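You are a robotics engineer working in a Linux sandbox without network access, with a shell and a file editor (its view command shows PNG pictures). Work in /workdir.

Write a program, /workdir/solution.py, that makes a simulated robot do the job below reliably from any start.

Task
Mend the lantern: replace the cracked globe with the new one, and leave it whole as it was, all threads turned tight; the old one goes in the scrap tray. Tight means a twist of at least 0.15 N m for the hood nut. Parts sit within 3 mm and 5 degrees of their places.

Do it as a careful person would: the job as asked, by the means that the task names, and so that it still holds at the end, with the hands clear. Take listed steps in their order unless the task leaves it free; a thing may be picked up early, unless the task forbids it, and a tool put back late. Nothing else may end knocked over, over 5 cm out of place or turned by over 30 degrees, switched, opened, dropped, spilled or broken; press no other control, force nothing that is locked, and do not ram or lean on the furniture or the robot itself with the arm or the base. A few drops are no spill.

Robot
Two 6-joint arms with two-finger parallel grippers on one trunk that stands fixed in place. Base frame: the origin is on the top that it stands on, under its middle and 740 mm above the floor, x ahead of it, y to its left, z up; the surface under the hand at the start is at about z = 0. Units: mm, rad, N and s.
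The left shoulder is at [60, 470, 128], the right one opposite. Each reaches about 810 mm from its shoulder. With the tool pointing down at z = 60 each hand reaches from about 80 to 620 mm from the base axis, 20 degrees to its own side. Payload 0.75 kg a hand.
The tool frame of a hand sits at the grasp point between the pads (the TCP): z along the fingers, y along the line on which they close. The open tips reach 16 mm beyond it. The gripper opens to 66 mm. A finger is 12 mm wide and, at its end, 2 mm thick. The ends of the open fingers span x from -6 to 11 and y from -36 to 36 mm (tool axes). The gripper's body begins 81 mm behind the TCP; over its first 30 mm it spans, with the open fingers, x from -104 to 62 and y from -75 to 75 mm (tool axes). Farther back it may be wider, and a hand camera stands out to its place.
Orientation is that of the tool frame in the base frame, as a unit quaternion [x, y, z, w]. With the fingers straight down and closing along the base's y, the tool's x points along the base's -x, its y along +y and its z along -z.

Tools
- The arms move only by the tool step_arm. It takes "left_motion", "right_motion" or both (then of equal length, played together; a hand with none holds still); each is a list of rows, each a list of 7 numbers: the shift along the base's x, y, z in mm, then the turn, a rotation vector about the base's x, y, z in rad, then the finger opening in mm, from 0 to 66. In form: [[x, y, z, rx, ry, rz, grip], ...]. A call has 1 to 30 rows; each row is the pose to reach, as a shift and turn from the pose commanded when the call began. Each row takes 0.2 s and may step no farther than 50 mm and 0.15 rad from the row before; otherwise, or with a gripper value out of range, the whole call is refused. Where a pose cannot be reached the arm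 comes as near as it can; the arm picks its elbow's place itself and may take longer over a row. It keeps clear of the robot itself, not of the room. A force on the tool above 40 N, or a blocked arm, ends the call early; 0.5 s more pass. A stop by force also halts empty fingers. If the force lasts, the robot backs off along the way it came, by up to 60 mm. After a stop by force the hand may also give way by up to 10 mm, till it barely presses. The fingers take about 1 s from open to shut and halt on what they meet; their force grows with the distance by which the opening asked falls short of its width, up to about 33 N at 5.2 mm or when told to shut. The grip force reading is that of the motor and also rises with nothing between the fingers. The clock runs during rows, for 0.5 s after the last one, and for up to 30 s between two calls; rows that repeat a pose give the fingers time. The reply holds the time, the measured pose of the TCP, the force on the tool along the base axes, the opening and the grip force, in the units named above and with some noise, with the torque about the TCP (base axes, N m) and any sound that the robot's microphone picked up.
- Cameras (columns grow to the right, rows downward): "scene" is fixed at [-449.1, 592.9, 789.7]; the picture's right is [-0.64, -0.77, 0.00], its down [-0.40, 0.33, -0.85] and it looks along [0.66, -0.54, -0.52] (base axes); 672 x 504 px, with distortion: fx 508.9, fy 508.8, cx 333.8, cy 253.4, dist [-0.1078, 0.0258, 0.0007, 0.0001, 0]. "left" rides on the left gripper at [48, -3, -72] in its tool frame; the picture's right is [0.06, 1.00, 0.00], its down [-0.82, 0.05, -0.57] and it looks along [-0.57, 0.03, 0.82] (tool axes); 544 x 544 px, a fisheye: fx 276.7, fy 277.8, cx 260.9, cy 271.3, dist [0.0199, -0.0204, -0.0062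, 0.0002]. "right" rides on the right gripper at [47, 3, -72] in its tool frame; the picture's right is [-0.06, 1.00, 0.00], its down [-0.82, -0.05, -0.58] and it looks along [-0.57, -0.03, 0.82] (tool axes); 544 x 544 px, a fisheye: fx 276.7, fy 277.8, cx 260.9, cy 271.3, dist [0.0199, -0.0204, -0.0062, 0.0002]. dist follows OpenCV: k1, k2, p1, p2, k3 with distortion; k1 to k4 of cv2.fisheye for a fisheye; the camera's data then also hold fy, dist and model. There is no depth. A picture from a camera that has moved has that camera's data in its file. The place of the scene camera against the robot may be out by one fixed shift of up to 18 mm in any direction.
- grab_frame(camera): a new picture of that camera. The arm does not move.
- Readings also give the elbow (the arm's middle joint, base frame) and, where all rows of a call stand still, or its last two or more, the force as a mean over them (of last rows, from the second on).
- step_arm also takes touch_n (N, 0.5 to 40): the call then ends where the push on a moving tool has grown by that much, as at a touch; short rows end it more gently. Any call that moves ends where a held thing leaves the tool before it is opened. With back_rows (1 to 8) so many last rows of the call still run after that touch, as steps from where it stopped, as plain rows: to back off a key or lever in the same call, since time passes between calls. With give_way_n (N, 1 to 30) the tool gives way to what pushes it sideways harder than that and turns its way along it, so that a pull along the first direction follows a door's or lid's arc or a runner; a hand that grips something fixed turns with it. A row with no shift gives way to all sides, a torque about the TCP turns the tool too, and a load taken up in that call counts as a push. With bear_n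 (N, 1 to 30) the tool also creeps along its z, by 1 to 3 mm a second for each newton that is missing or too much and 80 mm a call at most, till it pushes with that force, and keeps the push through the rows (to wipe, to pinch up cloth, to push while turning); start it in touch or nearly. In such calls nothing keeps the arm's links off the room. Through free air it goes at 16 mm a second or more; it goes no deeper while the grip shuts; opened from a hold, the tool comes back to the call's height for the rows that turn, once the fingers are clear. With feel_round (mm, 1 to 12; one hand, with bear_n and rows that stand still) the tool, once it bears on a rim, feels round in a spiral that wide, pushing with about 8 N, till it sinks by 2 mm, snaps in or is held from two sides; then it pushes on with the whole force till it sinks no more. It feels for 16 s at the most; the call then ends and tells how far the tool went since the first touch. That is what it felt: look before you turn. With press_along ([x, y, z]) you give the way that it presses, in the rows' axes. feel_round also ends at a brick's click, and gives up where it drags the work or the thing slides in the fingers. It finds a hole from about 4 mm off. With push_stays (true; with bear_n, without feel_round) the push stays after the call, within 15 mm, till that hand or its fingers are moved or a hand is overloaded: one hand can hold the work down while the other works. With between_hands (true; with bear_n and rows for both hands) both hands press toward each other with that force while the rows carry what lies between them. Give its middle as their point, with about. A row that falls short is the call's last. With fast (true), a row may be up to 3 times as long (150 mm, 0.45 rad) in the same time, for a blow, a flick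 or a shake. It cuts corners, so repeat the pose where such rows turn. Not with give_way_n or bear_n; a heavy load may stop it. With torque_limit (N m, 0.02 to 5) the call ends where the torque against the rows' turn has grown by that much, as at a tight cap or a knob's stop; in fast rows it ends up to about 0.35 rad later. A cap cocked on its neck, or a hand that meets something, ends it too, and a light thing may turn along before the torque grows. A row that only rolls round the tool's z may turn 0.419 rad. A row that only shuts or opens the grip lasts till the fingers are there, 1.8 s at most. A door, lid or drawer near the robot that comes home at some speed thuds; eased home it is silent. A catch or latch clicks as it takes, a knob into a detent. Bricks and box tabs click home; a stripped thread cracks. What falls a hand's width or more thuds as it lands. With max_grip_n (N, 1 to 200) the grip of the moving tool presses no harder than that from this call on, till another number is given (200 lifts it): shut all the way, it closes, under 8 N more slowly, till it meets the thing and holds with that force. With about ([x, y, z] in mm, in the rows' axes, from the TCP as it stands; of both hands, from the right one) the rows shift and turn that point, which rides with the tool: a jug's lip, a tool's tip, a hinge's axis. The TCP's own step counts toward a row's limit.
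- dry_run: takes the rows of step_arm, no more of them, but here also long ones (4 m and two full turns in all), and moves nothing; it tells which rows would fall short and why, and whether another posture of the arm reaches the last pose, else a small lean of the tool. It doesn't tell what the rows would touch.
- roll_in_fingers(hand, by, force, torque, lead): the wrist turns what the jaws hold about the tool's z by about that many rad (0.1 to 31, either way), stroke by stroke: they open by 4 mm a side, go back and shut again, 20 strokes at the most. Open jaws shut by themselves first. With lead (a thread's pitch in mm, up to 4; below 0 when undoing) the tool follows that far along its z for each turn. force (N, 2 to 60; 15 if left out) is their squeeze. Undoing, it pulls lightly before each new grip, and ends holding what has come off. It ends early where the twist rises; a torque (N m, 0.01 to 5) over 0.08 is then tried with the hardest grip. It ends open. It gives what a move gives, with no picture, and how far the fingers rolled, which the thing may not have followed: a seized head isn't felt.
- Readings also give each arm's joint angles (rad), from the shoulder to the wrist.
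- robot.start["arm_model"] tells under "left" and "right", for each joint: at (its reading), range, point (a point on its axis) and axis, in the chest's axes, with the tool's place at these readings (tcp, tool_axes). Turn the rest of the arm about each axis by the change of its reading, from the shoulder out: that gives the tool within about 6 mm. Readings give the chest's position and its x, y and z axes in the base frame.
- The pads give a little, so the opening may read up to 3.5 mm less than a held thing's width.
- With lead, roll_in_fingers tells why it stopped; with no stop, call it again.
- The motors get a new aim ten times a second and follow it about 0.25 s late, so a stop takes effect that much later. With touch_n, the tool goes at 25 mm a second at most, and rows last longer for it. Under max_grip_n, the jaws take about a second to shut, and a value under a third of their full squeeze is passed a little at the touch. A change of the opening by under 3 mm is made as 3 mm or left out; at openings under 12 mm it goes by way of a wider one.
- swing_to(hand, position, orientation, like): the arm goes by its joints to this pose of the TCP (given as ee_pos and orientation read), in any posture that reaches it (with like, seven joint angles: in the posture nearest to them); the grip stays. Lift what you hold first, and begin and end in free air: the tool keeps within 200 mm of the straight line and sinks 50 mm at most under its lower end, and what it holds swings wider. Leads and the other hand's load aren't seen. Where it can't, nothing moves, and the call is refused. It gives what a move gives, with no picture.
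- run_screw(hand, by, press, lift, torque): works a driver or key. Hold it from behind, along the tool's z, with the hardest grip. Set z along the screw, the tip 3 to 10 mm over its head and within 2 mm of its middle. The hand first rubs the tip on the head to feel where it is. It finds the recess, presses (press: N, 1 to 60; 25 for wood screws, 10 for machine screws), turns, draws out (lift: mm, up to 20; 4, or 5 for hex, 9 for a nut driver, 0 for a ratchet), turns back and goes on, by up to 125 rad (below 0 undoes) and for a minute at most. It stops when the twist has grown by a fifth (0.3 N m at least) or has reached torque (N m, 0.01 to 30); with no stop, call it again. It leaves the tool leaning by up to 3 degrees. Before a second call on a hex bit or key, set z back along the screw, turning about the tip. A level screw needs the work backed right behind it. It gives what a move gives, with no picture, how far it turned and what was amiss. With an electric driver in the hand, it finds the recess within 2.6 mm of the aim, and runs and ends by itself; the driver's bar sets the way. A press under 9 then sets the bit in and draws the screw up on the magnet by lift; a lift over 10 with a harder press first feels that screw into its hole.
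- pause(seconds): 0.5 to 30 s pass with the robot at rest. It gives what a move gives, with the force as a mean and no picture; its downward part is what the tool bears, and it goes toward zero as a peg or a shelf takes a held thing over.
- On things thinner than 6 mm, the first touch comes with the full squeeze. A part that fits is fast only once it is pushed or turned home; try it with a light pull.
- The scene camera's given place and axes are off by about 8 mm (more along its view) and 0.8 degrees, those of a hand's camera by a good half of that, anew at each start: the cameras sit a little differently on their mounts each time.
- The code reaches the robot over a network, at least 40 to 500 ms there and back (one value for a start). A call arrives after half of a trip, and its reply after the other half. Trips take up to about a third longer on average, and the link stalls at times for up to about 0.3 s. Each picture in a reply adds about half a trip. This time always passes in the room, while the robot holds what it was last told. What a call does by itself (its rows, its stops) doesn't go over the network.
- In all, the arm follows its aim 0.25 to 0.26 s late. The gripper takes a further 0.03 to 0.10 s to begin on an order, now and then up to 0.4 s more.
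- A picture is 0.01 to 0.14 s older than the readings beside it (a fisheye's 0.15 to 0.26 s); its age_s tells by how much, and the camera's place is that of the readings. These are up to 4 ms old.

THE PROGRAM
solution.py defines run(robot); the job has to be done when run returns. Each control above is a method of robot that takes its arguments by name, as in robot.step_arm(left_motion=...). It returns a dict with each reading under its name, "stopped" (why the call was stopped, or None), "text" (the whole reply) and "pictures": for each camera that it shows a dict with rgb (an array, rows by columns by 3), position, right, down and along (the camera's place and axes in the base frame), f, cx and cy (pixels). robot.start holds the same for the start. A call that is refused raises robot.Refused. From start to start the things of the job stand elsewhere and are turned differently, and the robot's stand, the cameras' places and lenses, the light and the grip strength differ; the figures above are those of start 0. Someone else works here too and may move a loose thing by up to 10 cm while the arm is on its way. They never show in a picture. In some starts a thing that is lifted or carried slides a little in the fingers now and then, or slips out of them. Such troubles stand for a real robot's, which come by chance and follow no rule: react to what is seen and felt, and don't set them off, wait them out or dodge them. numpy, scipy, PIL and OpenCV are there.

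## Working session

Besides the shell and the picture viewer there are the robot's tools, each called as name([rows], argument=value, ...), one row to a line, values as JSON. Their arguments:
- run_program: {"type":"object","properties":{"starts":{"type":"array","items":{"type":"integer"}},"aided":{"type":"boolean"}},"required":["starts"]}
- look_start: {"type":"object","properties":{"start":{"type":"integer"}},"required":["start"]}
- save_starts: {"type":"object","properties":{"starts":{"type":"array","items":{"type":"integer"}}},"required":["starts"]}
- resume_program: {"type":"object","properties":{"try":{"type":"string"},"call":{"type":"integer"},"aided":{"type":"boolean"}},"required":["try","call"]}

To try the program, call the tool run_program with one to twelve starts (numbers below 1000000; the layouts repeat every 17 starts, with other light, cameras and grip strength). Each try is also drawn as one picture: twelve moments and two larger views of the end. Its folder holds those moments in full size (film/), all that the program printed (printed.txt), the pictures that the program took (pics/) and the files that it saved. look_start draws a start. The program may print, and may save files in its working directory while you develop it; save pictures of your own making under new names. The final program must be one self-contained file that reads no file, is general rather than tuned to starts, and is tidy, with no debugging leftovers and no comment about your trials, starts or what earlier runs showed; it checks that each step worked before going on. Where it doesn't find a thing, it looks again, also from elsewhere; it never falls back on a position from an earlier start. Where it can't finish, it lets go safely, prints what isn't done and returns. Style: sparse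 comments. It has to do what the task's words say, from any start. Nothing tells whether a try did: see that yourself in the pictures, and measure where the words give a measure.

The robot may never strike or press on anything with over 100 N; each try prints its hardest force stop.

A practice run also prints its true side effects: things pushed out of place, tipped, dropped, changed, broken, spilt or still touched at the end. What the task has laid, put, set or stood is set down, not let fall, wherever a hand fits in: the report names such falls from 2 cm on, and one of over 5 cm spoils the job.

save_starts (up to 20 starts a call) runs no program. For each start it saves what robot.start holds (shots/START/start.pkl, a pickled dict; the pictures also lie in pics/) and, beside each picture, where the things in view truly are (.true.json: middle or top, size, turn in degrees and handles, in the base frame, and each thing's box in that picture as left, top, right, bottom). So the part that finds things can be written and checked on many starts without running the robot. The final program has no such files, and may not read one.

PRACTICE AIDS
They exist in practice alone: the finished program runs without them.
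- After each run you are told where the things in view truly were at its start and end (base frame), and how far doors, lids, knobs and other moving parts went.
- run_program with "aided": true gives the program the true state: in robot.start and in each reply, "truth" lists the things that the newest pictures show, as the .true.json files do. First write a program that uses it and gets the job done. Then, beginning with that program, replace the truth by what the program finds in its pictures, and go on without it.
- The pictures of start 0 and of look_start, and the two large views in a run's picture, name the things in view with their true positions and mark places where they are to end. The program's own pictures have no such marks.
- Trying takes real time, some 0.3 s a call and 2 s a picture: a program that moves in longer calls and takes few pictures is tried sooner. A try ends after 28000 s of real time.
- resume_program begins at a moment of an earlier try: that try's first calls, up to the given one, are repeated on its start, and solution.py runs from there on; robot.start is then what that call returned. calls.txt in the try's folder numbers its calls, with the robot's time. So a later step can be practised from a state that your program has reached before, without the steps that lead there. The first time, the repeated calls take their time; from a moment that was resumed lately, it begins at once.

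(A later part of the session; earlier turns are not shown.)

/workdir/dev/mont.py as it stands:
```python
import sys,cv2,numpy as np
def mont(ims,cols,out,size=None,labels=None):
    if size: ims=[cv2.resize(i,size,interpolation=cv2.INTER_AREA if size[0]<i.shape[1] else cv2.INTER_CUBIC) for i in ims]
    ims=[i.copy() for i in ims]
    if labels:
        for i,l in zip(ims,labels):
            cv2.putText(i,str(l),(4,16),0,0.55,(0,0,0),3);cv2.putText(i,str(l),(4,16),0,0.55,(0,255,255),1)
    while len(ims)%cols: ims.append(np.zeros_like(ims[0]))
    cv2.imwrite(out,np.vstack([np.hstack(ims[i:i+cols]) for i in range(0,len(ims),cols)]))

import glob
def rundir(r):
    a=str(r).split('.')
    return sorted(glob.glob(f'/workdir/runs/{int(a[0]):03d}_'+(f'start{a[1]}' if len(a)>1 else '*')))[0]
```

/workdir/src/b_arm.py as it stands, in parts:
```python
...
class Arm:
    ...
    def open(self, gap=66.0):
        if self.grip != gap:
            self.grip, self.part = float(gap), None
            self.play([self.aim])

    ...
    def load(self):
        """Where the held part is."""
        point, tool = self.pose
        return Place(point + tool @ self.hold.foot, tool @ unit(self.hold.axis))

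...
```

```bash
cd /workdir; cat src/c_job.py; cat dev/wrap.py; cat dev/build.sh dev/tr.sh dev/w.py dev/ed.py dev/probe.sh
```

```text
# ---------------------------------------------------------------- the job

# Heights are above a part's foot (top, grasp), or of its foot on the lantern (seat; catch, where it rests if off centre).
Part = namedtuple("Part", "name kind body width opening force top grasp seat catch")
NUT_PART = Part("nut", NUT_KIND, NUT, 23.4, 46, 20, 20, 20, THREAD_TOP, ROD_TOP)
HOOD_PART = Part("hood", HOOD_KIND, HOOD, 35, 58, 18, 32, 33, HOOD_SEAT, 208)
OLD_GLOBE = Part("cracked globe", GLOBE_KIND, GLASS, 57.5, 66, 12, 70, 50, GLOBE_SEAT, 132.5)
NEW_GLOBE = OLD_GLOBE._replace(name="new globe")

TABLE_MIDDLE = np.array([250.0, 0, 0])
PLAN = np.stack(np.meshgrid(np.arange(-200, 800, 8.0), np.arange(-700, 700, 8.0), [0.0], indexing="ij"), -1)[:, :, 0]
STROKE, SCREW_HEIGHT, SCREW_REACH = 2.75, 243.0, 472.0


class Job:
    def __init__(self, robot):
        self.robot = robot
        self.arms = [Arm(robot, side) for side in ("right", "left")]
        self.fitted = [OLD_GLOBE, HOOD_PART, NUT_PART]
        self.places, self.tray, self.shifted = {}, None, np.zeros(3)
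        self.free = np.zeros(PLAN.shape[:2], bool)

    # ---- looking

    def lookouts(self, arm):
        """Pictures from a few places high over the arm's side of the table."""
        for distance, heading in ((280, 15), (280, 45), (280, 72), (400, 60), (400, 30)):
            arm.travel(arm.station(distance, heading * DEG, 350))
            yield self.look(arm)

    def look(self, arm):
        view = arm.look()
        if arm.part:
            view.hide(arm.part.body, arm.load)
        return view

    def sight_lantern(self, view, within=130):
        arm = view.arm
        near = arm.lantern if within < 200 else TABLE_MIDDLE
        kind = HOODED_KIND if HOOD_PART in self.fitted else BARE_KIND
        fit = view.find(kind, near, within)
        if not fit or fit.shares[0] < 0.3:
            guess = (fit.foot + 200 * fit.axis) * FLAT if fit else near
            fit = view.fit(kind.pieces, Place(guess, UP), (4, 0.7, 0.05), (12, 6, 4, 2))
            fit = fit if convinces(fit, kind) else None
        if fit:
            arm.take_bearing(view, fit)
        return fit

    def seek_lantern(self, arm):
        if not any(self.sight_lantern(view, 450) for view in self.lookouts(arm)):
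            raise Trouble("the lantern is not in sight")

    def survey(self):
        globes, trays, lantern = [], [], None
        for arm in self.arms:
            views = []
            for view in self.lookouts(arm):
                views.append(view)
                if len(views) == 3:
                    break
            arm.mount, quality = fit_mount(arm.lens, arm.mount, views)
            for view in views:
                view.update()
                if self.sight_lantern(view, 450):
                    lantern = arm.lantern
            for view in views:
                view.update()
                self.free |= view.plan(green(view.image), 0, PLAN)[0] > 0.5
                globes.append(view.find(GLOBE_KIND, TABLE_MIDDLE, 480))
                trays.append(view.find_tray(TABLE_MIDDLE, 480))
            self.park(arm)
        globes = [fit for fit in globes if fit]
        score, self.tray = max(trays, key=lambda tray: tray[0])
        if lantern is None or not globes or score < 0.4:
            raise Trouble("the lantern, the new globe or the scrap tray is not in sight")
        self.places[NEW_GLOBE.name] = max(globes, key=lambda fit: fit.count).foot * FLAT
        for arm in self.arms:
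            if not arm.lantern.any():
                arm.lantern = lantern
        self.fitter = min(self.arms, key=lambda arm: apart(arm.shoulder, lantern))

    def park(self, arm):
        arm.travel(arm.station(250, 8 * DEG, 360))

    def room_for(self, arm):
        """A clear spot on the table, well in the arm's reach."""
        free = ndimage.binary_closing(self.free, iterations=2)
        distance = apart(PLAN, arm.shoulder)
        margins = [8 * ndimage.distance_transform_edt(free) - 100, apart(PLAN, arm.lantern) - 165,
                   norm(PLAN, axis=-1) - 160, distance - 210, 460 - distance, PLAN[..., 0] - 60]
        margins += [apart(PLAN, place) - 105 for place in self.places.values()]
        score = np.minimum(np.min(margins, axis=0), 15) - 0.02 * apart(PLAN, arm.lantern)
        if score.max() < -45:
            raise Trouble("there is no room on the table")
        return PLAN[np.unravel_index(score.argmax(), score.shape)]

    def face_lantern(self, arm, offset, tilt, within=1.0):
        """Brings the hand to an offset (out, across, up) from the lantern, as that is seen from there."""
        arm.doubt[4:, 4:] += 4 * np.eye(2)
        for _ in range(5):
            before = np.r_[arm.lantern[:2], arm.rise / 2, arm.slack[:2] * 60]
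            point = arm.lantern + arm.basis(arm.lantern) @ offset
            if norm(point - arm.goal[0]) > 25:
                arm.travel(point + 15 * UP, tilt)
            arm.settle(point, arm.tilt_for(point + 15 * UP, tilt), within=0.7 * within)
            view = self.look(arm)
            if not self.sight_lantern(view):
                self.seek_lantern(arm)
            elif norm(np.r_[arm.lantern[:2], arm.rise / 2, arm.slack[:2] * 60] - before) < within:
                return view
        raise Trouble("the lantern does not stay in place")

    def check_hold(self, arm):
        """Measures how the held part sits in the fingers."""
        view = arm.look()
        fit = view.fit(arm.part.kind.pieces, arm.load, (3, 3, 3), (10, 6, 4, 2))
        if fit.shares[0] > 0.5:
            arm.hold = Place((fit.foot - view.tcp) @ view.tool, fit.axis @ view.tool)
        return fit

    # ---- moving parts

    def tilt_with(self, arm, part, *feet):
        """The least tilt with which the arm can lift a part over the rod and stand it at these places."""
        points = [arm.lantern + UP * (ROD_TOP + 26 + part.grasp)] + [foot + UP * part.grasp for foot in feet]
        return arm.least_tilt(*points)

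    def lift_off(self, arm, part, tilt):
        """Takes the uppermost part off the lantern."""
        arm.open(part.opening)
        if tilt > 25 * DEG:
            self.face_lantern(arm, (-140, 0, 265), 30 * DEG, 4)
            arm.move(arm.lantern + UP * 255, tilt)
        elif apart(arm.goal[0], arm.lantern) > 10:
            self.face_lantern(arm, (0, 0, 295), tilt, 4)
        for _ in range(3):
            self.face_lantern(arm, (0, 0, part.seat + part.top + 26), tilt)
            arm.plumb(part.seat + part.grasp)
            if arm.grasp(part, arm.lantern + UP * part.seat):
                break
        else:
            raise Trouble(f"the {part.name} cannot be grasped")
        arm.draw(ROD_TOP + 16 + part.grasp)
        self.fitted.remove(part)
        self.check_hold(arm)

    def set_down(self, arm, foot):
        """Stands the held part at foot, by touch."""
        part = arm.part
        point, tilt = arm.carrying(foot + 35 * UP)
        arm.travel(point + 15 * UP, tilt)
        self.check_hold(arm)
        arm.settle(*arm.carrying(foot + 16 * UP), within=1.5)
        before = arm.plumb(arm.goal[0][2] - 6, 3)
        for _ in range(10):
            lag = arm.plumb(arm.goal[0][2] - 3, 2) - before
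            if lag > 2.2:
                break
        else:
            raise Trouble(f"the {part.name} does not come to rest")
        arm.plumb(arm.goal[0][2] + lag + 1)
        self.places[part.name] = arm.load.foot * FLAT
        arm.open(part.opening)
        arm.plumb(foot[2] + part.top + 50, 8)

    def locate(self, arm, part):
        """Finds a part on the table from where the hand is."""
        fit = self.look(arm).find(part.kind, self.places[part.name], 130)
        if fit:
            self.places[part.name] = fit.foot * FLAT
        return fit

    def pick_up(self, arm, part, tilt):
        arm.open(part.opening)
        for _ in range(4):
            near = self.places[part.name]
            arm.travel(near + UP * (part.top + 90), tilt)
            fit = self.locate(arm, part)
            for _ in range(3):
                if not fit:
                    break
                near = fit.foot
                arm.travel(near + UP * (part.top + 37), tilt)
                arm.settle(near + UP * (part.top + 22), tilt)
                fit = self.locate(arm, part)
                if fit and norm((fit.foot - near) * [1, 1, 0.4]) < 1.5:
                    arm.plumb(fit.foot[2] + part.grasp)
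                    if arm.grasp(part, fit.foot):
                        arm.plumb(arm.goal[0][2] + 40)
                        del self.places[part.name]
                        self.check_hold(arm)
                        return
                    break
        raise Trouble(f"the {part.name} cannot be picked up")

    def put_on(self, arm, part):
        """Lowers the held part over the rod, and tries again a little aside wherever it catches."""
        for offset in ((0, 0), (2.5, 0), (-2.5, 0), (0, 2.5), (0, -2.5), (2.5, 2.5), (-2.5, -2.5), (2.5, -2.5), (-2.5, 2.5)):
            point, tilt = arm.carrying(arm.lantern + UP * (ROD_TOP + 14))
            if part is not NUT_PART:
                for across in (70, -70):
                    self.face_lantern(arm, (0, across, point[2]), tilt, 3)
            else:
                self.face_lantern(arm, (0, 0, point[2]), tilt)
            if part is not NUT_PART:
                self.check_hold(arm)
            aim = arm.lantern + arm.basis(arm.lantern) @ [*offset, 0]
            point, tilt = arm.carrying(aim + UP * (ROD_TOP + 8))
            arm.move(point + 15 * UP, tilt)
            arm.settle(point, tilt)
            if part is NEW_GLOBE:
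                arm.draw(arm.carrying(aim + UP * (part.catch + 20))[0][2])
                self.check_hold(arm)
                self.sight_lantern(arm.look())
                aim = arm.lantern + arm.basis(arm.lantern) @ [*offset, 0]
                arm.settle(*arm.carrying(aim + UP * (part.catch + 8)), lead=3)
            else:
                self.look(arm)
            above = arm.goal[0][2] - arm.carrying(UP * 0 + aim)[0][2]
            ground = arm.goal[0][2] - above
            lag = arm.plumb(ground + part.catch - 6, 3)
            self.look(arm)
            if lag < 3:
                lag = arm.plumb(ground + part.seat - 5, 3)
                if lag < 9:
                    arm.plumb(arm.goal[0][2] + lag - 1)
                    self.look(arm)
                    arm.open(part.opening)
                    self.fitted.append(part)
                    arm.plumb(270, 8)
                    return
            arm.draw(ground + ROD_TOP + 16)
        raise Trouble(f"the {part.name} does not go on")

    # ---- the nut's thread

    def over_nut(self, arm):
        arm.open(NUT_PART.opening)
        if apart(arm.goal[0], arm.lantern) > 10:
            self.face_lantern(arm, (0, 0, 290), 0, 4)
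        self.face_lantern(arm, (0, 0, SCREW_HEIGHT), 0)

    def bring_in_reach(self, arm):
        """Carries the lantern by its nut just so near that the wrist can stand straight over it."""
        arm.open(NUT_PART.opening)
        self.face_lantern(arm, (0, 0, 290), 0, 4)
        if apart(arm.lantern, arm.shoulder) > SCREW_REACH:
            way = arm.out(arm.lantern) * (SCREW_REACH - 15 - apart(arm.lantern, arm.shoulder))
            self.carry_lantern(arm, way)
            self.shifted += way

    def carry_lantern(self, arm, way):
        tilt = arm.least_tilt(arm.lantern + 270 * UP, arm.lantern + way + 270 * UP)
        self.face_lantern(arm, (0, 0, NUT_SEAT + 17), tilt)
        arm.shut(30)
        point = arm.goal[0]
        arm.plumb(point[2] + 20, 3)
        arm.follow([(point + 20 * UP + way * f, tilt, 0) for f in np.linspace(0, 1, int(norm(way) / 4) + 2)])
        arm.plumb(point[2], 2)
        arm.open(NUT_PART.opening)
        arm.lantern = arm.lantern + way
        arm.plumb(270)

    def grip_nut(self, arm, roll, force):
        """Rolls the open hand back, centres it on the nut and shuts it."""
        arm.roll(roll)
        if not self.sight_lantern(self.look(arm)) or apart(arm.lantern, arm.pose[0]) > 7:
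            raise Trouble("the lantern has moved from under the hand")
        point = arm.lantern + UP * SCREW_HEIGHT
        for _ in range(3):
            if norm((point - arm.pose[0]) * [1, 1, 0.6]) < 1.8:
                break
            arm.nudge(point)
        if abs(arm.shut(force) - NUT_PART.width) > 3:
            raise Trouble("the nut is not between the fingers")
        arm.plumb(SCREW_HEIGHT - 4)

    def free_nut(self, arm):
        arm.plumb(SCREW_HEIGHT)
        arm.open(NUT_PART.opening)

    def unscrew(self):
        arm = self.fitter
        self.bring_in_reach(arm)
        self.over_nut(arm)
        for _ in range(8):
            self.grip_nut(arm, STROKE, 20)
            arm.roll(-STROKE)
            self.free_nut(arm)
        arm.roll(0)

    def screw_on(self):
        arm = self.fitter
        self.over_nut(arm)
        for _ in range(6):
            self.grip_nut(arm, -STROKE, 12)
            arm.roll(STROKE)
            self.free_nut(arm)
        for _ in range(2):
            self.grip_nut(arm, -STROKE, 20)
            for angle in np.arange(-STROKE + 0.25, STROKE, 0.25):
                arm.roll(angle, 0.13)
                if abs(arm.reply[arm.side + "_wrist_torque"][2]) > 0.33:
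                    self.free_nut(arm)
                    arm.roll(0)
                    arm.plumb(275)
                    self.sight_lantern(self.look(arm))
                    return
            arm.open(NUT_PART.opening)

    # ---- the steps

    def lay_aside(self, part):
        arm = self.fitter
        self.lift_off(arm, part, self.tilt_with(arm, part))
        try:
            self.set_down(arm, self.room_for(arm))
        except Slipped:
            self.places[part.name] = arm.pose[0] * FLAT
            arm.open()

    def lay_nut_aside(self):
        self.lay_aside(NUT_PART)

    def lay_hood_aside(self):
        self.lay_aside(HOOD_PART)

    def take_turn(self, arm):
        for other in self.arms:
            if other is not arm and other.goal[0][2] < 355:
                self.park(other)

    def scrap_old_globe(self):
        arm = min(self.arms, key=lambda arm: apart(arm.shoulder, self.tray))
        self.take_turn(arm)
        tilt = self.tilt_with(arm, OLD_GLOBE, self.tray)
        self.lift_off(arm, OLD_GLOBE, tilt)
        arm.travel(self.tray + arm.basis(self.tray) @ [30, 110 * np.sign(arm.shoulder[1]), SAFE_HEIGHT], 0)
        score, tray = self.look(arm).find_tray(self.tray, 130)
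        if score > 0.4:
            self.tray = tray
        self.set_down(arm, self.tray + 4 * UP)

    def fit_new_globe(self):
        place = self.places[NEW_GLOBE.name]
        arm = min(self.arms, key=lambda arm: apart(arm.shoulder, place))
        self.take_turn(arm)
        self.pick_up(arm, NEW_GLOBE, max(self.tilt_with(arm, NEW_GLOBE, place), 16 * DEG))
        self.put_on(arm, NEW_GLOBE)

    def put_back(self, part):
        arm = self.fitter
        self.take_turn(arm)
        self.pick_up(arm, part, self.tilt_with(arm, part, self.places[part.name]))
        self.put_on(arm, part)

    def put_hood_back(self):
        self.put_back(HOOD_PART)

    def put_nut_back(self):
        self.put_back(NUT_PART)

    def clear_hands(self):
        for arm in self.arms:
            self.park(arm)

    STEPS = ("survey", "unscrew", "lay_nut_aside", "lay_hood_aside", "scrap_old_globe", "fit_new_globe",
             "put_hood_back", "put_nut_back", "screw_on", "clear_hands")


def run(robot):
    job = Job(robot)
    for step in job.STEPS:
        getattr(job, step)()


# ======== development wrapper
import os, pickle, time, traceback, functools
np.set_printoptions(precision=1, suppress=True, linewidth=250)
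class Dev:
    tr=None; views=[]; fits=[]; depth=0; now=0.; calls=0; truth={}; job=None
def say(*a): print(f'{Dev.now:6.1f}'+' '*Dev.depth,*a,file=Dev.tr,flush=True)
def short(x):
    if isinstance(x,Arm): return x.side[0].upper()
    if isinstance(x,Part): return x.name
    if isinstance(x,View): return f'v{x.no}'
    if isinstance(x,Fit): return f'Fit({x.foot} tilt{x.axis[:2]/DEG} {np.array2string(x.shares,precision=2)} n{x.count})'
    if isinstance(x,(float,np.floating)): return f'{x:.2f}'
    if isinstance(x,(tuple,list)): return '('+','.join(short(y) for y in x)+')'
    return str(x)[:80]
class Rec:
    def __init__(s,robot): s.r=robot; s.start=robot.start; s.Refused=robot.Refused; s.note(robot.start)
    def note(s,rep):
        Dev.now=rep.get('time',Dev.now)
        t=rep.get('truth') or []
        for o in (t['things'] if isinstance(t,dict) else t): Dev.truth[o['name']]=o
    def __getattr__(s,name):
        def f(**kw):
            rep=getattr(s.r,name)(**kw); Dev.calls+=1; s.note(rep)
            if rep.get('stopped') or rep.get('sound'): say('!!',name,rep.get('stopped'),rep.get('sound'))
            for l in rep.get('text','').split('\n'):
                if any(w in l for w in('heard','short by')): say('!! text',l[:300])
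            return rep
        return f
def state(a):
    p,R=a.pose; g=a.goal; r=a.reply; h=a.side
    return (f"goal {g[0]} t{g[1]/DEG:.0f} r{g[2]:.2f} off {(p-g[0])@a.basis(p)} rot {turn_vector(R@a.tool_frame(*g).T)@a.basis(p)/DEG} trim {a.trim} gap {a.gap}"
            f" F {r[h+'_ft_force']} Tz {r[h+'_wrist_torque'][2]} #{Dev.calls}")
def trace(cls,name,after=None,enter=False):
    fn=getattr(cls,name)
    @functools.wraps(fn)
    def w(s,*a,**k):
        if enter: say('>',name,*map(short,a),k or '')
        Dev.depth+=enter
        try: r=fn(s,*a,**k)
        finally: Dev.depth-=enter
        if after:
            m=after(s,a,r)
            if m: say(name,m)
        return r
    setattr(cls,name,w)
def _view(v,a,r):
    v.no=len(Dev.views); os.makedirs('im',exist_ok=True); cv2.imwrite(f'im/{v.no:03d}.png',a[1]['rgb'][:,:,::-1])
    Dev.views.append(dict(side=v.arm.side,reading=v.reading,gap=v.gap,gains=v.arm.gains,time=Dev.now,truth={k:(o.get('centre',o.get('top')),o.get('tilt'),o.get('yaw')) for k,o in Dev.truth.items()},fits=[],held=(v.arm.part.name,tuple(v.arm.hold)) if v.arm.part else None)); _upd(v,a,r)
def _upd(v,a,r):
    if hasattr(v,'no'): Dev.views[v.no].update(mount=v.arm.mount,slack=v.arm.slack,rise=v.arm.rise)
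def _name(p): return next(k for k,x in globals().items() if x is p)
def _fit(v,a,r): Dev.views[v.no]['fits'].append((_name(a[0]),tuple(a[1]),a[2:],tuple(r)))
def _tr(n):
    o=Dev.truth.get(n); return f"true {o.get('centre',o.get('top'))} tilt {o.get('tilt')}" if o else ''
def install():
    trace(View,'__init__',_view); trace(View,'update',_upd); trace(View,'fit',_fit)
    trace(View,'find',lambda v,a,r:f'v{v.no} {_name(a[0])} {short(r)}')
    trace(View,'find_tray',lambda v,a,r:f'v{v.no} {short(r)} {_tr("scrap tray")}')
    trace(Arm,'take_bearing',lambda s,a,r:f'{s.side[0]} slack {s.slack/DEG} rise {s.rise:.1f} lantern {s.lantern[:2]} {_tr("cracked globe")}')
    for n in('follow','roll','shut','open'): trace(Arm,n,lambda s,a,r:s.side[0]+' '+state(s))
    for n in('settle','draw','travel'): trace(Arm,n,None,True)
    trace(Job,'check_hold',lambda s,a,r:f'v{len(Dev.views)-1} {short(r)} hold {a[0].hold and a[0].hold.foot} {a[0].hold and np.array(a[0].hold.axis)/DEG}')
    for n,f in list(vars(Job).items()):
        if callable(f) and n not in('__init__','look','lookouts','check_hold','sight_lantern','locate','take_turn'):
            trace(Job,n,(lambda s,a,r:short(r)) if n in('room_for','tilt_with') else None,True)
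    trace(Job,'__init__',lambda s,a,r:setattr(Dev,'job',s))
    fm=fit_mount
    def fm2(*a):
        r=fm(*a); say('mount',r[0][1],f'{r[1]:.2f}'); return r
    globals()['fit_mount']=fm2
real_run=run
def run(robot):
    Dev.tr=open('trace.txt','w'); install(); t0=time.time()
    st=dict(robot.start); st['pictures']={c:dict(p,rgb=p['rgb'][:2,:2]) for c,p in st['pictures'].items()}
    try: real_run(Rec(robot))
    except Exception as e:
        say(traceback.format_exc()); print('FAILED',repr(e)[:300])
    finally:
        pickle.dump(dict(start=st,views=Dev.views),open('log.pkl','wb')); print(f'sim {Dev.now:.0f} real {time.time()-t0:.0f} calls {Dev.calls} views {len(Dev.views)}')
cd /workdir; cat src/a_see.py src/b_arm.py src/c_job.py > solution.py
[ "$1" = final ] || cat dev/wrap.py >> solution.py
python3 -m py_compile solution.py && rm -rf __pycache__; python3 -m pyflakes solution.py 2>/dev/null | head
# usage: tr.sh RUN.START from to [pattern]
d=$(ls -d /workdir/runs/$(printf %03d ${1%.*})_start${1#*.}); awk -v a=$2 -v b=$3 '$1+0>=a && $1+0<=b' $d/trace.txt | grep -vE "> (travel|settle|tilt_with|room_for|lay_aside|put_back)" | grep -E "${4:-.}" | sed -E -e 's/ +/ /g' -e 's/\[ /[/g' -e 's/ \]/]/g' -e "s/ F \[[^]]*\]/${F:+&}/" -e 's/ #[0-9]+$//' -e 's/ r0.00//' -e 's/follow //' -e 's/goal //' | cut -c1-${W:-170}
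exec(open('/workdir/dev/off.py').read()); exec(compile(open('/workdir/src/c_job.py').read(),'c_job','exec'))
class Run:
    def __init__(s,r):
        s.dir=rundir(r); L=pickle.load(open(s.dir+'/log.pkl','rb')); s.V=L['views']; s.start=L['start']; s.n=len(s.V)
    def view(s,i):
        d=s.V[i]; a=Arm(Stub(s.start),d['side']); a.reading=d['reading']; a.gap=d['gap']; a.mount=d['mount']; a.slack=d['slack']; a.rise=d['rise']; a.gains=d['gains']
        v=View(a,dict(rgb=cv2.imread(f'{s.dir}/im/{i:03d}.png')[:,:,::-1])); v.d=d; return v
    def pic(s,i,k=1,crop=None):
        v=s.view(i); F=v.d['fits']; best={}
        for n,g,a,f in F:
            if n not in best or f[3]>best[n][3]: best[n]=f
        im=draw(v,[(globals()[n],Fit(*f)) for n,f in best.items() if f[3]>0 and n in globals()],k)
        if crop: x,y,w=[c*k for c in crop]; im=im[y:y+w,x:x+w]
        return im
if __name__=='__main__' and len(sys.argv)>2 and sys.argv[0].endswith('w.py'):
    items=[]
    for a in sys.argv[2:]:
        r,idx=a.split(':'); R=Run(r); items+=[(R,i%R.n,f'{r}:{i%R.n}') for i in np.atleast_1d(eval(idx)) if i<R.n]
    o=[int(x) for x in sys.argv[1].split(',')]
    mont([R.pic(i,2,o[2:] or None) for R,i,_ in items],o[0],'/workdir/view/a.png',size=(o[1],o[1]),labels=[l for *_,l in items])
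def sub(f,*pairs):
    f='/workdir/src/'+f+'.py' if '/' not in f else f; s=open(f).read()
    for a,b in zip(pairs[::2],pairs[1::2]):
        assert s.count(a)==1,(s.count(a),a)
        s=s.replace(a,b)
    open(f,'w').write(s)
def between(f,a,b,new):
    f='/workdir/src/'+f+'.py'; s=open(f).read(); i=s.index(a); j=s.index(b,i) if b else len(s)
    open(f,'w').write(s[:i]+new+s[j:])
cd /workdir; cat src/a_see.py src/b_arm.py src/c_job.py dev/wrap.py dev/$1.py > solution.py; python3 -m py_compile solution.py && rm -rf __pycache__
```

```bash
cd /workdir; ls runs/019_start5; bash dev/tr.sh 19.5 225 320 | tail -60
```

```text
calls.txt
film
film.png
im
log.pkl
pics
printed.txt
solution.py
trace.txt
 227.3 r [236.9 -133. 285.] t0 off [0.1 -1. 4.] rot [-0.2 -0.3 0.] trim [2.6 -2. -1.] gap 34.7 Tz -0.04
 227.3 check_hold v22 Fit([238.7 -131.7 257.] tilt[-0.4 -0.4] [0.93 1.] n102) hold [-1.7 0.2 32.] [0.3 0. -57.3]
 227.3 room_for [240. -316. 0.]
 227.3 > set_down R [240. -316. 0.] 
 232.2 r [239. -317.2 82.] t-0 off [-4.1 -1.2 -4.] rot [0.1 -1.3 -0.1] trim [-1.6 -2. -1.] gap 34.7 Tz -0.05
 232.2 check_hold v23 Fit([238.2 -319.2 45.4] tilt[1.3 0.2] [0.98 1.] n114) hold [-1.7 0.2 32.6] [-2.2 -0.6 -57.3]
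 234.5 r [237.9 -318. 48.5] t2 off [-4.4 -1.1 -5.2] rot [0. -1.3 -0.1] trim [-1.6 -2. -1.] gap 34.7 Tz -0.04
 236.6 r [237.9 -318. 48.5] t2 off [-0.2 0.3 -1.9] rot [0.1 -0.1 0.1] trim [2.4 -1.1 2.6] gap 34.7 Tz -0.05
 238.1 r [237.9 -318. 42.5] t2 off [-0.4 -0. -1.4] rot [0.1 -0.1 0.1] trim [2.4 -1.1 2.6] gap 34.7 Tz 0.03
 239.3 r [237.9 -318. 39.5] t2 off [0.6 0.3 -1.5] rot [0.1 -0.1 0.1] trim [2.4 -1.1 2.6] gap 34.7 Tz 0.0
 240.6 r [237.9 -318. 36.5] t2 off [0.1 0.2 -2.] rot [0. -0.2 0.1] trim [2.4 -1.1 2.6] gap 34.7 Tz -0.05
 241.8 r [237.9 -318. 33.5] t2 off [1. -0.1 -1.] rot [-0. -0.4 0.1] trim [2.4 -1.1 2.6] gap 34.7 Tz -0.02
 243.6 r [237.9 -318. 30.5] t2 off [1.2 -0.1 0.3] rot [-0. -0.4 0.1] trim [2.4 -1.1 2.6] gap 34.3 Tz 0.19
 245.1 r [237.9 -318. 27.5] t2 off [1.7 -0.2 2.1] rot [-0.1 -0.5 0.1] trim [2.4 -1.1 2.6] gap 34.3 Tz 0.24
 246.2 r [237.9 -318. 32.] t2 off [1.7 -0.1 -2.2] rot [-0.1 -0.5 0.1] trim [2.4 -1.1 2.6] gap 34.3 Tz 0.13
 247.2 open r [237.9 -318. 32.] t2 off [-0.2 -0.4 -2.9] rot [-0.1 -0.2 -0.] trim [2.4 -1.1 2.6] gap 58.2 Tz -0.05
 249.4 r [237.9 -318. 82.] t2 off [-4.4 -0.1 -7.4] rot [-0. 1.2 0.1] trim [2.4 -1.1 2.6] gap 58.2 Tz -0.09
 249.4 > scrap_old_globe 
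 249.4 > park R 
 253.9 r [307.7 -435.2 360.] t0 off [0.8 -0.4 8.8] rot [0.1 0.3 0.6] trim [2.4 -1.1 2.6] gap 58.2 Tz 0.07
 253.9 tilt_with 0.94
 253.9 > lift_off L cracked globe 0.94 
 253.9 open l [307.7 435.2 360.] t0 off [2.6 -2.1 6.2] rot [0.1 1.2 -0.5] trim [0. 0. 0.] gap 66.0 Tz -0.1
 253.9 > face_lantern L (-140,0,265) 0.52 4 
 258.8 l [233.7 -8.2 280.] t30 off [2.6 0.7 -2.6] rot [0.1 2.2 0.3] trim [0. 0. 0.] gap 66.0 Tz -0.06
 260.9 l [233.7 -8.2 265.] t30 off [2. 1.3 -5.8] rot [0.1 2.2 0.4] trim [0. 0. 0.] gap 66.0 Tz 0.02
 263.0 l [233.7 -8.2 265.] t30 off [0.9 1. -1.5] rot [-0.1 0.3 0.2] trim [-1.8 -1.1 4.1] gap 66.0 Tz 0.05
 263.0 find v24 BARE_KIND Fit([244.7 -153.2 -1.3] tilt[2.3 2.3] [0.76 0.53 0.81] n84)
 263.0 take_bearing l slack [-0.1 0. 3.8] rise 4.8 lantern [247.7 -143.7] true [242.0, -139.0, 159.0] tilt 0
 265.7 l [206.8 -9.8 280.] t30 off [0.5 -0.9 0.] rot [0.2 0.1 -0.1] trim [-1.8 -1.1 4.1] gap 66.0 Tz -0.07
 267.8 l [206.8 -9.8 265.] t30 off [0. -0.2 -1.] rot [0.3 0.3 0.1] trim [-1.8 -1.1 4.1] gap 66.0 Tz -0.09
 267.8 find v25 BARE_KIND Fit([247.2 -142. -0.3] tilt[0.3 -0.1] [0.76 0.51 0.89] n85)
 267.8 take_bearing l slack [-0.2 -0.1 4.4] rise 4.7 lantern [247. -143.4] true [242.0, -139.0, 159.0] tilt 0
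 270.4 l [247. -143.4 255.] t54 off [-4.5 0.2 0.7] rot [0.2 0.3 -0.1] trim [-1.8 -1.1 4.1] gap 66.0 Tz -0.09
 270.4 > face_lantern L (0,0,220.00) 0.94 
 271.7 l [247. -143.4 235.] t54 off [-2.7 0.3 7.7] rot [0.3 -0.8 0.1] trim [-1.8 -1.1 4.1] gap 66.0 Tz -0.08
 273.7 l [247. -143.4 220.] t54 off [-0.9 0.5 -2.7] rot [0.2 0.3 0.1] trim [-1.8 -1.1 4.1] gap 66.0 Tz -0.02
 275.8 l [247. -143.4 220.] t54 off [-0.2 0.3 -0.9] rot [-0.1 0. 0.3] trim [-0.9 -1.5 5.9] gap 66.0 Tz -0.04
 275.8 find v26 BARE_KIND None
 275.8 take_bearing l slack [-0.2 -0.4 5.3] rise 1.3 lantern [240.7 -138.1] true [242.0, -139.0, 159.0] tilt 0
 278.2 l [240.7 -138.1 220.] t54 off [0.1 -0.8 -5.4] rot [-0.2 0.4 0.1] trim [-0.9 -1.5 5.9] gap 66.0 Tz 0.03
 280.3 l [240.7 -138.1 220.] t54 off [1. 1. -2.4] rot [-0.2 0.1 0.3] trim [-1. -0.8 9.7] gap 66.0 Tz 0.05
 282.3 l [240.7 -138.1 220.] t54 off [-0.5 0.3 -1.2] rot [0.2 -0.2 0.] trim [-1.9 -1.6 11.4] gap 66.0 Tz 0.08
 282.3 find v27 BARE_KIND None
 282.3 take_bearing l slack [-0.1 -0.5 5.5] rise 1.1 lantern [240.8 -137.9] true [242.0, -139.0, 159.0] tilt 0
 285.6 l [240.7 -138.1 174.] t54 off [-3.4 0.4 14.2] rot [0.6 -1.3 0.1] trim [-1.9 -1.6 11.4] gap 66.0 Tz -0.06
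 287.2 shut l [240.7 -138.1 174.] t54 off [-3.1 -0.8 13.7] rot [0.5 -1.7 -0.2] trim [-1.9 -1.6 11.4] gap 57.0 Tz 0.05
 287.2 > draw 302.00 
 289.1 l [240.7 -138.1 184.] t54 off [-3.6 -1.3 5.1] rot [0.5 -0.6 -0.3] trim [0.1 -1.6 11.4] gap 57.0 Tz -0.03
 291.0 l [240.7 -138.1 204.] t54 off [-0.2 -1.2 -0.3] rot [0.5 -0.2 -0.3] trim [3. -1.6 11.4] gap 57.0 Tz -0.04
 292.8 l [240.7 -138.1 236.] t54 off [2.5 -1.1 -6.] rot [0.5 0.6 -0.2] trim [3.1 -1.6 11.4] gap 57.0 Tz 0.0
 294.7 l [240.7 -138.1 268.] t54 off [3.2 -1.1 -9.3] rot [0.4 0.9 -0.3] trim [1.1 -1.6 11.4] gap 57.0 Tz 0.0
 296.5 l [240.7 -138.1 300.] t54 off [0.5 -1.5 -1.2] rot [0.3 0.4 -0.2] trim [-1.4 -1.6 11.4] gap 57.0 Tz 0.05
 297.6 l [240.7 -138.1 302.] t54 off [0.2 -1.3 -1.7] rot [0.3 0.4 -0.2] trim [-1.8 -1.6 11.4] gap 57.0 Tz 0.06
 297.6 check_hold v28 Fit([240.6 -139.8 236.9] tilt[0.7 -0.5] [0.42 0.13] n62) hold [50.9 -0. 39.2] [-47.1 0. -32.6]
 301.5 l [420.9 107.7 305.] t20 off [0.5 -5.5 5.8] rot [0.1 0.1 -1.] trim [-1.9 -1.6 11.4] gap 57.0 Tz 0.02
 301.5 find_tray v29 (0.33,[284. 74. 0.]) true [287.0, 79.0, 14.0] tilt 0
 301.5 > set_down L [312. 74. 4.] 
 305.9 !! text left hand out of reach, approached as far as the arm can: row 16 (row 16: the arm can't take that pose from this posture; short by 9.0 mm and 0.0 rad)
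 305.9 Traceback (most recent call last):
```

```bash
cd /workdir; cat start0/pics/000_scene.json | head -c 600; echo; python3 - <<'E'
import pickle,numpy as np
s=pickle.load(open('shots/0/start.pkl','rb'))
m=s['arm_model']['right']
for k,v in m.items(): print(k,np.round(np.array(v,float),2).tolist())
E
cat dev/off.py
```

```text
{"position": [-449.1, 592.9, 789.7], "right": [-0.6368, -0.771, 0.0], "down": [-0.4016, 0.3317, -0.8536], "along": [0.6581, -0.5436, -0.5209], "f": 508.9, "cx": 333.8, "cy": 253.4, "fy": 508.8, "dist": [-0.1078, 0.0258, 0.0007, 0.0001, 0], "model": "radial", "age_s": 0.113}
at [0.61, -0.26, 0.0, 1.36, 0.0, 2.05, 0.61]
range [[-3.05, 3.05], [-1.82, 1.22], [0.0, 0.0], [0.03, 3.11], [-3.05, 3.05], [-1.83, 2.2], [-3.05, 3.05]]
point [[60.0, -470.0, -48.0], [60.0, -470.0, 0.0], [60.0, -470.0, 0.0], [44.9, -480.7, 305.3], [190.9, -377.6, 395.2], [263.8, -326.1, 440.1], [262.5, -326.9, 335.4]]
axis [[0.0, 0.0, 1.0], [-0.58, 0.82, 0.0], [0.0, 0.0, 0.0], [-0.58, 0.82, 0.0], [0.73, 0.52, 0.45], [-0.58, 0.82, 0.0], [-0.01, -0.01, -1.0]]
slides [0.0, 0.0, 0.0, 0.0, 0.0, 0.0, 0.0]
tcp [261.4, -327.7, 240.4]
tool_axes [[-1.0, -0.0, 0.01], [-0.0, 1.0, -0.01], [-0.01, -0.01, -1.0]]
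import sys,glob,json,pickle,time; sys.path.insert(0,'/workdir/dev')
from mont import *
for f in ('a_see','b_arm'): exec(compile(open(f'/workdir/src/{f}.py').read(),f,'exec'))
np.set_printoptions(precision=2, suppress=True, linewidth=200)
class Stub:
    def __init__(s,start): s.start=start
def shot(s): return pickle.load(open(f'/workdir/shots/{s}/start.pkl','rb'))
def truths(s):
    T={}
    for c in('scene','left','right'):
        for o in json.load(open(f'/workdir/shots/{s}/pics/000_{c}.true.json'))['things']: T.setdefault(o['name'],np.array(o.get('centre',o.get('top')),float))
    return T
def loadlog(r):
    L=pickle.load(open(rundir(r)+'/log.pkl','rb'))
    for d in L:
        for p in (d.get('pictures') or {}).values():
            if isinstance(p['rgb'],str): p['rgb']=cv2.imread(rundir(r)+'/'+p['rgb'])[:,:,::-1].copy()
    return L
def draw(v,items,k=2,mask=False):
    im=cv2.resize(v.image.clip(0,255).astype(np.uint8)[:,:,::-1],None,fx=k,fy=k,interpolation=cv2.INTER_CUBIC)
    if mask: im[cv2.resize(v.clear,None,fx=k,fy=k)==0,0]=120
    for pieces,place in items:
        for one in pieces:
            if one.colour is None: continue
            sp,_=v.visible_outline(one,pieces,place)
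            for p in v.pixels(sp): cv2.circle(im,tuple((((p+.5)*k-.5)*16).astype(int).tolist()),14,(255,0,255),-1,cv2.LINE_AA,4)
    return im
```

```bash
cd /workdir; grep -h "!!" runs/019_*/trace.txt | cut -c1-220; bash dev/tr.sh 19.1 0 420 "room_for|check_hold|find v|find_tray|> (pick|lift|set_d|fit_|scrap)" | awk '$1>170 || /tray/' | cut -c1-150
```

```text
 305.9    !! text left hand out of reach, approached as far as the arm can: row 16 (row 16: the arm can't take that pose from this posture; short by 9.0 mm and 0.0 rad)
 262.9   !! text left hand out of reach, approached as far as the arm can: row 4 (row 4: the arm can't take that pose from this posture; short by 5.0 mm and 0.0 rad)
 9.1 find_tray v0 (0.33,[388. -186. 0.]) true [206.0, 161.0, 4.0] tilt None
 9.1 find_tray v1 (0.31,[372. -222. 0.]) true [206.0, 161.0, 4.0] tilt None
 9.1 find_tray v2 (0.68,[208. 170. 0.]) true [206.0, 161.0, 4.0] tilt None
 24.2 find_tray v3 (0.77,[220. 158. 0.]) true [206.0, 161.0, 14.0] tilt 0
 24.2 find_tray v4 (0.84,[216. 162. 0.]) true [206.0, 161.0, 14.0] tilt 0
 24.2 find_tray v5 (0.85,[216. 166. 0.]) true [206.0, 161.0, 14.0] tilt 0
 177.6 > lift_off R nut 0.03 
 187.3 find v17 HOODED_KIND Fit([251.3 -52.4 -0.] tilt[-0.1 0.5] [0.78 0.88 0.] n145)
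 194.8 check_hold v18 Fit([252.1 -49.5 260.9] tilt[-2.9 -4.5] [0.6] n28) hold [1.2 0.4 15.8] [0.9 0.9 -57.3]
 194.8 room_for [168. -212. 0.]
 194.8 > set_down R [168. -212. 0.] 
 200.2 check_hold v19 Fit([169.8 -216.3 43.6] tilt[-1.9 0.9] [0.89] n42) hold [-1.3 -0.1 19.2] [-0.9 2. -57.3]
 219.3 > lift_off R hood 0.10 
 229.0 find v20 HOODED_KIND Fit([251.6 -51.3 -0.5] tilt[-0. 0.2] [0.66 1. 0.] n144)
 237.2 find v21 HOODED_KIND Fit([252. -51. -0.1] tilt[-0.3 0.2] [0.65 0.96 0.] n171)
 247.2 check_hold v22 Fit([253.7 -49.3 260.1] tilt[-1.7 -1.1] [0.97 1.] n116) hold [2. -0.4 30.6] [-4.9 1.1 -57.1]
 247.2 room_for [280. -540. 0.]
 247.2 > set_down R [280. -540. 0.] 
 255.4 check_hold v23 Fit([276.9 -544.6 43.7] tilt[-0.8 0.8] [0.99 1.] n120) hold [2.4 -0.1 32.6] [-5.6 0.3 -57.]
 274.6 > scrap_old_globe 
 278.6 > lift_off L cracked globe 0.56 
 287.2 find v24 BARE_KIND Fit([257.7 -52.2 -5.2] tilt[0.8 1.4] [0.61 0.6 0.88] n79)
 289.7 find v25 BARE_KIND Fit([254.8 -46. -1.] tilt[0.5 -0.2] [0.66 0.59 0.85] n81)
 297.8 find v26 BARE_KIND Fit([254.8 -45.5 2.5] tilt[-0.7 1.1] [0.37 0.56 0.81] n139)
 302.4 find v27 BARE_KIND Fit([252.1 -40. -0.3] tilt[0.3 -0.8] [0.55 0.51 0.74] n132)
 304.9 find v28 BARE_KIND Fit([252.6 -42.5 0.] tilt[0. 0.1] [0.37 0.53 0.71] n123)
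 320.4 check_hold v29 Fit([252.5 -44.4 254.] tilt[-0.8 0.] [0.36 0.09] n53) hold [29.5 0. 48.4] [-31.4 0. -47.9]
 323.9 find_tray v30 (0.88,[204. 166. 0.]) true [206.0, 161.0, 14.0] tilt 0
 323.9 > set_down L [204. 166. 4.] 
 328.8 check_hold v31 Fit([201.5 166.7 54.9] tilt[-3.8 1.6] [0.34 0.12] n53) hold [29.5 0. 48.4] [-31.4 0. -47.9]
 345.4 > fit_new_globe 
 351.1 > pick_up R new globe 0.28 
 358.5 find v32 GLOBE_KIND Fit([65.2 -261.8 -5.] tilt[-1. -0.] [1. 0.16] n93)
 364.6 find v33 GLOBE_KIND None
 366.7 find v34 GLOBE_KIND Fit([63.9 -261.9 -4.7] tilt[-0.3 -0.1] [1. 0.18] n97)
 377.0 find v35 GLOBE_KIND None
 379.0 find v36 GLOBE_KIND Fit([64.3 -261.9 -5.] tilt[-0.6 -0.3] [1. 0.23] n99)
 389.4 find v37 GLOBE_KIND None
 391.4 find v38 GLOBE_KIND Fit([64.5 -261.9 -4.7] tilt[-0.6 -0.2] [0.99 0.18] n95)
 401.7 find v39 GLOBE_KIND None
```

```bash
cd /workdir; bash dev/tr.sh 19.4 270 350 "find v|bearing|>|l \[" | cut -c1-150 | tail -42
```

```text
 283.7 l [290. 75.2 285.] t4 off [1.2 0.1 6.8] rot [0.1 -0.5 0.] trim [4.3 -1.3 -2.1] gap 34.3 Tz -0.07
 283.7 > set_down L [144. 180. 0.] 
 289.0 l [143.4 182.8 81.2] t3 off [-5.2 -1.2 -0.7] rot [-0.1 -1.7 -0.4] trim [-0.5 -1.3 -2.1] gap 34.3 Tz 0.07
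 291.8 l [143.2 183.4 47.3] t5 off [-5.2 -0.4 -1.4] rot [-0. -1.8 -0.1] trim [-0.5 -1.3 -2.1] gap 34.3 Tz 0.07
 293.9 l [143.2 183.4 47.3] t5 off [-0.4 -0.5 -0.1] rot [0.1 -0.2 -0.3] trim [4.2 -1. -1.1] gap 34.3 Tz -0.07
 295.5 l [143.2 183.4 41.3] t5 off [0.1 -0.8 -1.4] rot [0.1 -0.2 -0.2] trim [4.2 -1. -1.1] gap 34.3 Tz -0.04
 296.9 l [143.2 183.4 38.3] t5 off [0.2 -0.7 -0.9] rot [0.1 -0.2 -0.2] trim [4.2 -1. -1.1] gap 34.3 Tz -0.07
 298.3 l [143.2 183.4 35.3] t5 off [0.5 -0.6 -0.9] rot [0.1 -0.2 -0.2] trim [4.2 -1. -1.1] gap 34.3 Tz -0.06
 299.7 l [143.2 183.4 32.3] t5 off [-0.5 -0.6 -1.2] rot [0.1 -0.2 -0.2] trim [4.2 -1. -1.1] gap 34.3 Tz -0.04
 301.1 l [143.2 183.4 29.3] t5 off [0.4 -0.6 1.5] rot [0.1 -0.4 -0.2] trim [4.2 -1. -1.1] gap 34.3 Tz -0.02
 302.3 l [143.2 183.4 33.2] t5 off [0.5 -0.7 -2.5] rot [0.1 -0.4 -0.2] trim [4.2 -1. -1.1] gap 34.3 Tz -0.02
 303.7 open l [143.2 183.4 33.2] t5 off [-1.8 -0.8 -2.6] rot [0.1 0.2 -0.2] trim [4.2 -1. -1.1] gap 58.1 Tz -0.05
 306.0 l [143.2 183.4 82.] t5 off [-5.1 -0.9 -7.9] rot [0.2 1.2 -0.1] trim [4.2 -1. -1.1] gap 58.1 Tz 0.07
 306.0 > scrap_old_globe 
 306.0 > lift_off L cracked globe 0.14 
 307.6 open l [143.2 183.4 82.] t5 off [-5. -1. -7.7] rot [0.1 1.1 -0.1] trim [4.2 -1. -1.1] gap 66.0 Tz -0.01
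 307.6 > face_lantern L (0,0,295) 0.14 4 
 312.0 l [289.8 74.5 310.] t8 off [0.7 -3.1 7.8] rot [0. 0.8 -0.5] trim [4.2 -1. -1.1] gap 66.0 Tz -0.04
 314.2 l [289.8 74.5 295.] t8 off [5.9 1.5 1.2] rot [-0.1 1.3 0.3] trim [4.2 -1. -1.1] gap 66.0 Tz 0.05
 316.4 l [289.8 74.5 295.] t8 off [0.3 -0.3 1.4] rot [0.2 0.4 -0.1] trim [-1.1 -2.2 -2.] gap 66.0 Tz 0.02
 316.4 find v26 BARE_KIND Fit([286.9 79.3 -17.2] tilt[3.3 -4.8] [0.39 0.53 0.22] n60)
 316.4 take_bearing l slack [-1.9 1.8 0.6] rise 3.8 lantern [300.9 58.8] true [292.0, 71.0, 159.0] tilt 0
 319.3 l [300.9 58.8 295.] t12 off [-0.6 0.6 0.2] rot [0.1 0.2 0.] trim [-1.1 -2.2 -2.] gap 66.0 Tz 0.14
 319.3 find v27 BARE_KIND Fit([296.8 64.4 6.2] tilt[-1.7 2.5] [0.28 0.8 0.18] n78)
 319.3 > seek_lantern L 
 324.1 l [330.4 397.5 350.] t0 off [1.1 -2. 5.9] rot [0.1 -0.8 -0.7] trim [-1.1 -2.2 -2.] gap 66.0 Tz -0.03
 324.1 find v28 BARE_KIND Fit([299.2 60.4 -2.7] tilt[-1.1 -0.3] [0.71 0.58 0.12] n39)
 324.1 take_bearing l slack [-1.6 1.7 0.] rise 4.3 lantern [300.1 58.8] true [292.0, 71.0, 159.0] tilt 0
 328.5 l [300.1 58.8 310.] t12 off [-4.1 0.6 7.2] rot [0.2 -0.1 -0.1] trim [-1.1 -2.2 -2.] gap 66.0 Tz -0.01
 330.8 l [300.1 58.8 295.] t12 off [0.8 -0.9 -0.1] rot [0.5 0.3 -0.3] trim [-1.1 -2.2 -2.] gap 66.0 Tz -0.09
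 330.8 find v29 BARE_KIND Fit([296.1 64.6 6.6] tilt[-1.8 2.5] [0.28 0.74 0.14] n72)
 330.8 > seek_lantern L 
 335.6 l [330.4 397.5 350.] t0 off [-0.4 -1.6 5.7] rot [0.1 -0.4 -0.6] trim [-1.1 -2.2 -2.] gap 66.0 Tz 0.04
 335.6 find v30 BARE_KIND Fit([301.5 61.2 -1.3] tilt[-1.2 -0.4] [0.86 0.65 0.12] n45)
 335.6 take_bearing l slack [-1.3 1.5 -0.2] rise 4.4 lantern [299.7 58.9] true [292.0, 71.0, 159.0] tilt 0
 340.1 l [299.7 58.9 310.] t12 off [-4.3 0.9 6.8] rot [0.1 -0.3 -0.1] trim [-1.1 -2.2 -2.] gap 66.0 Tz 0.02
 342.3 l [299.7 58.9 295.] t12 off [-0.2 0.4 -0.7] rot [0.1 0.6 -0.2] trim [-1.1 -2.2 -2.] gap 66.0 Tz 0.06
 342.3 find v31 BARE_KIND Fit([294.2 66.6 6.9] tilt[-1.3 1.9] [0.26 0.81 0.14] n76)
 342.3 take_bearing l slack [-1.3 1.5 -0.2] rise 1.3 lantern [291.5 70.8] true [292.0, 71.0, 159.0] tilt 0
 345.1 l [291.5 70.8 295.] t10 off [0.5 -0.5 0.5] rot [0.2 0.5 -0.2] trim [-1.1 -2.2 -2.] gap 66.0 Tz 0.02
 345.1 find v32 BARE_KIND Fit([295.7 63.7 3.1] tilt[-2. 3.] [0.39 0.88 0.19] n87)
 345.1 take_bearing l slack [0.4 1.4 -0.3] rise -0.5 lantern [288.4 75.1] true [292.0, 71.0, 159.0] tilt 0
```

```bash
cd /workdir; python3 dev/w.py 3,540 19.4:26,27,32 19.1:29,33,32
```

```text
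(no output)
```

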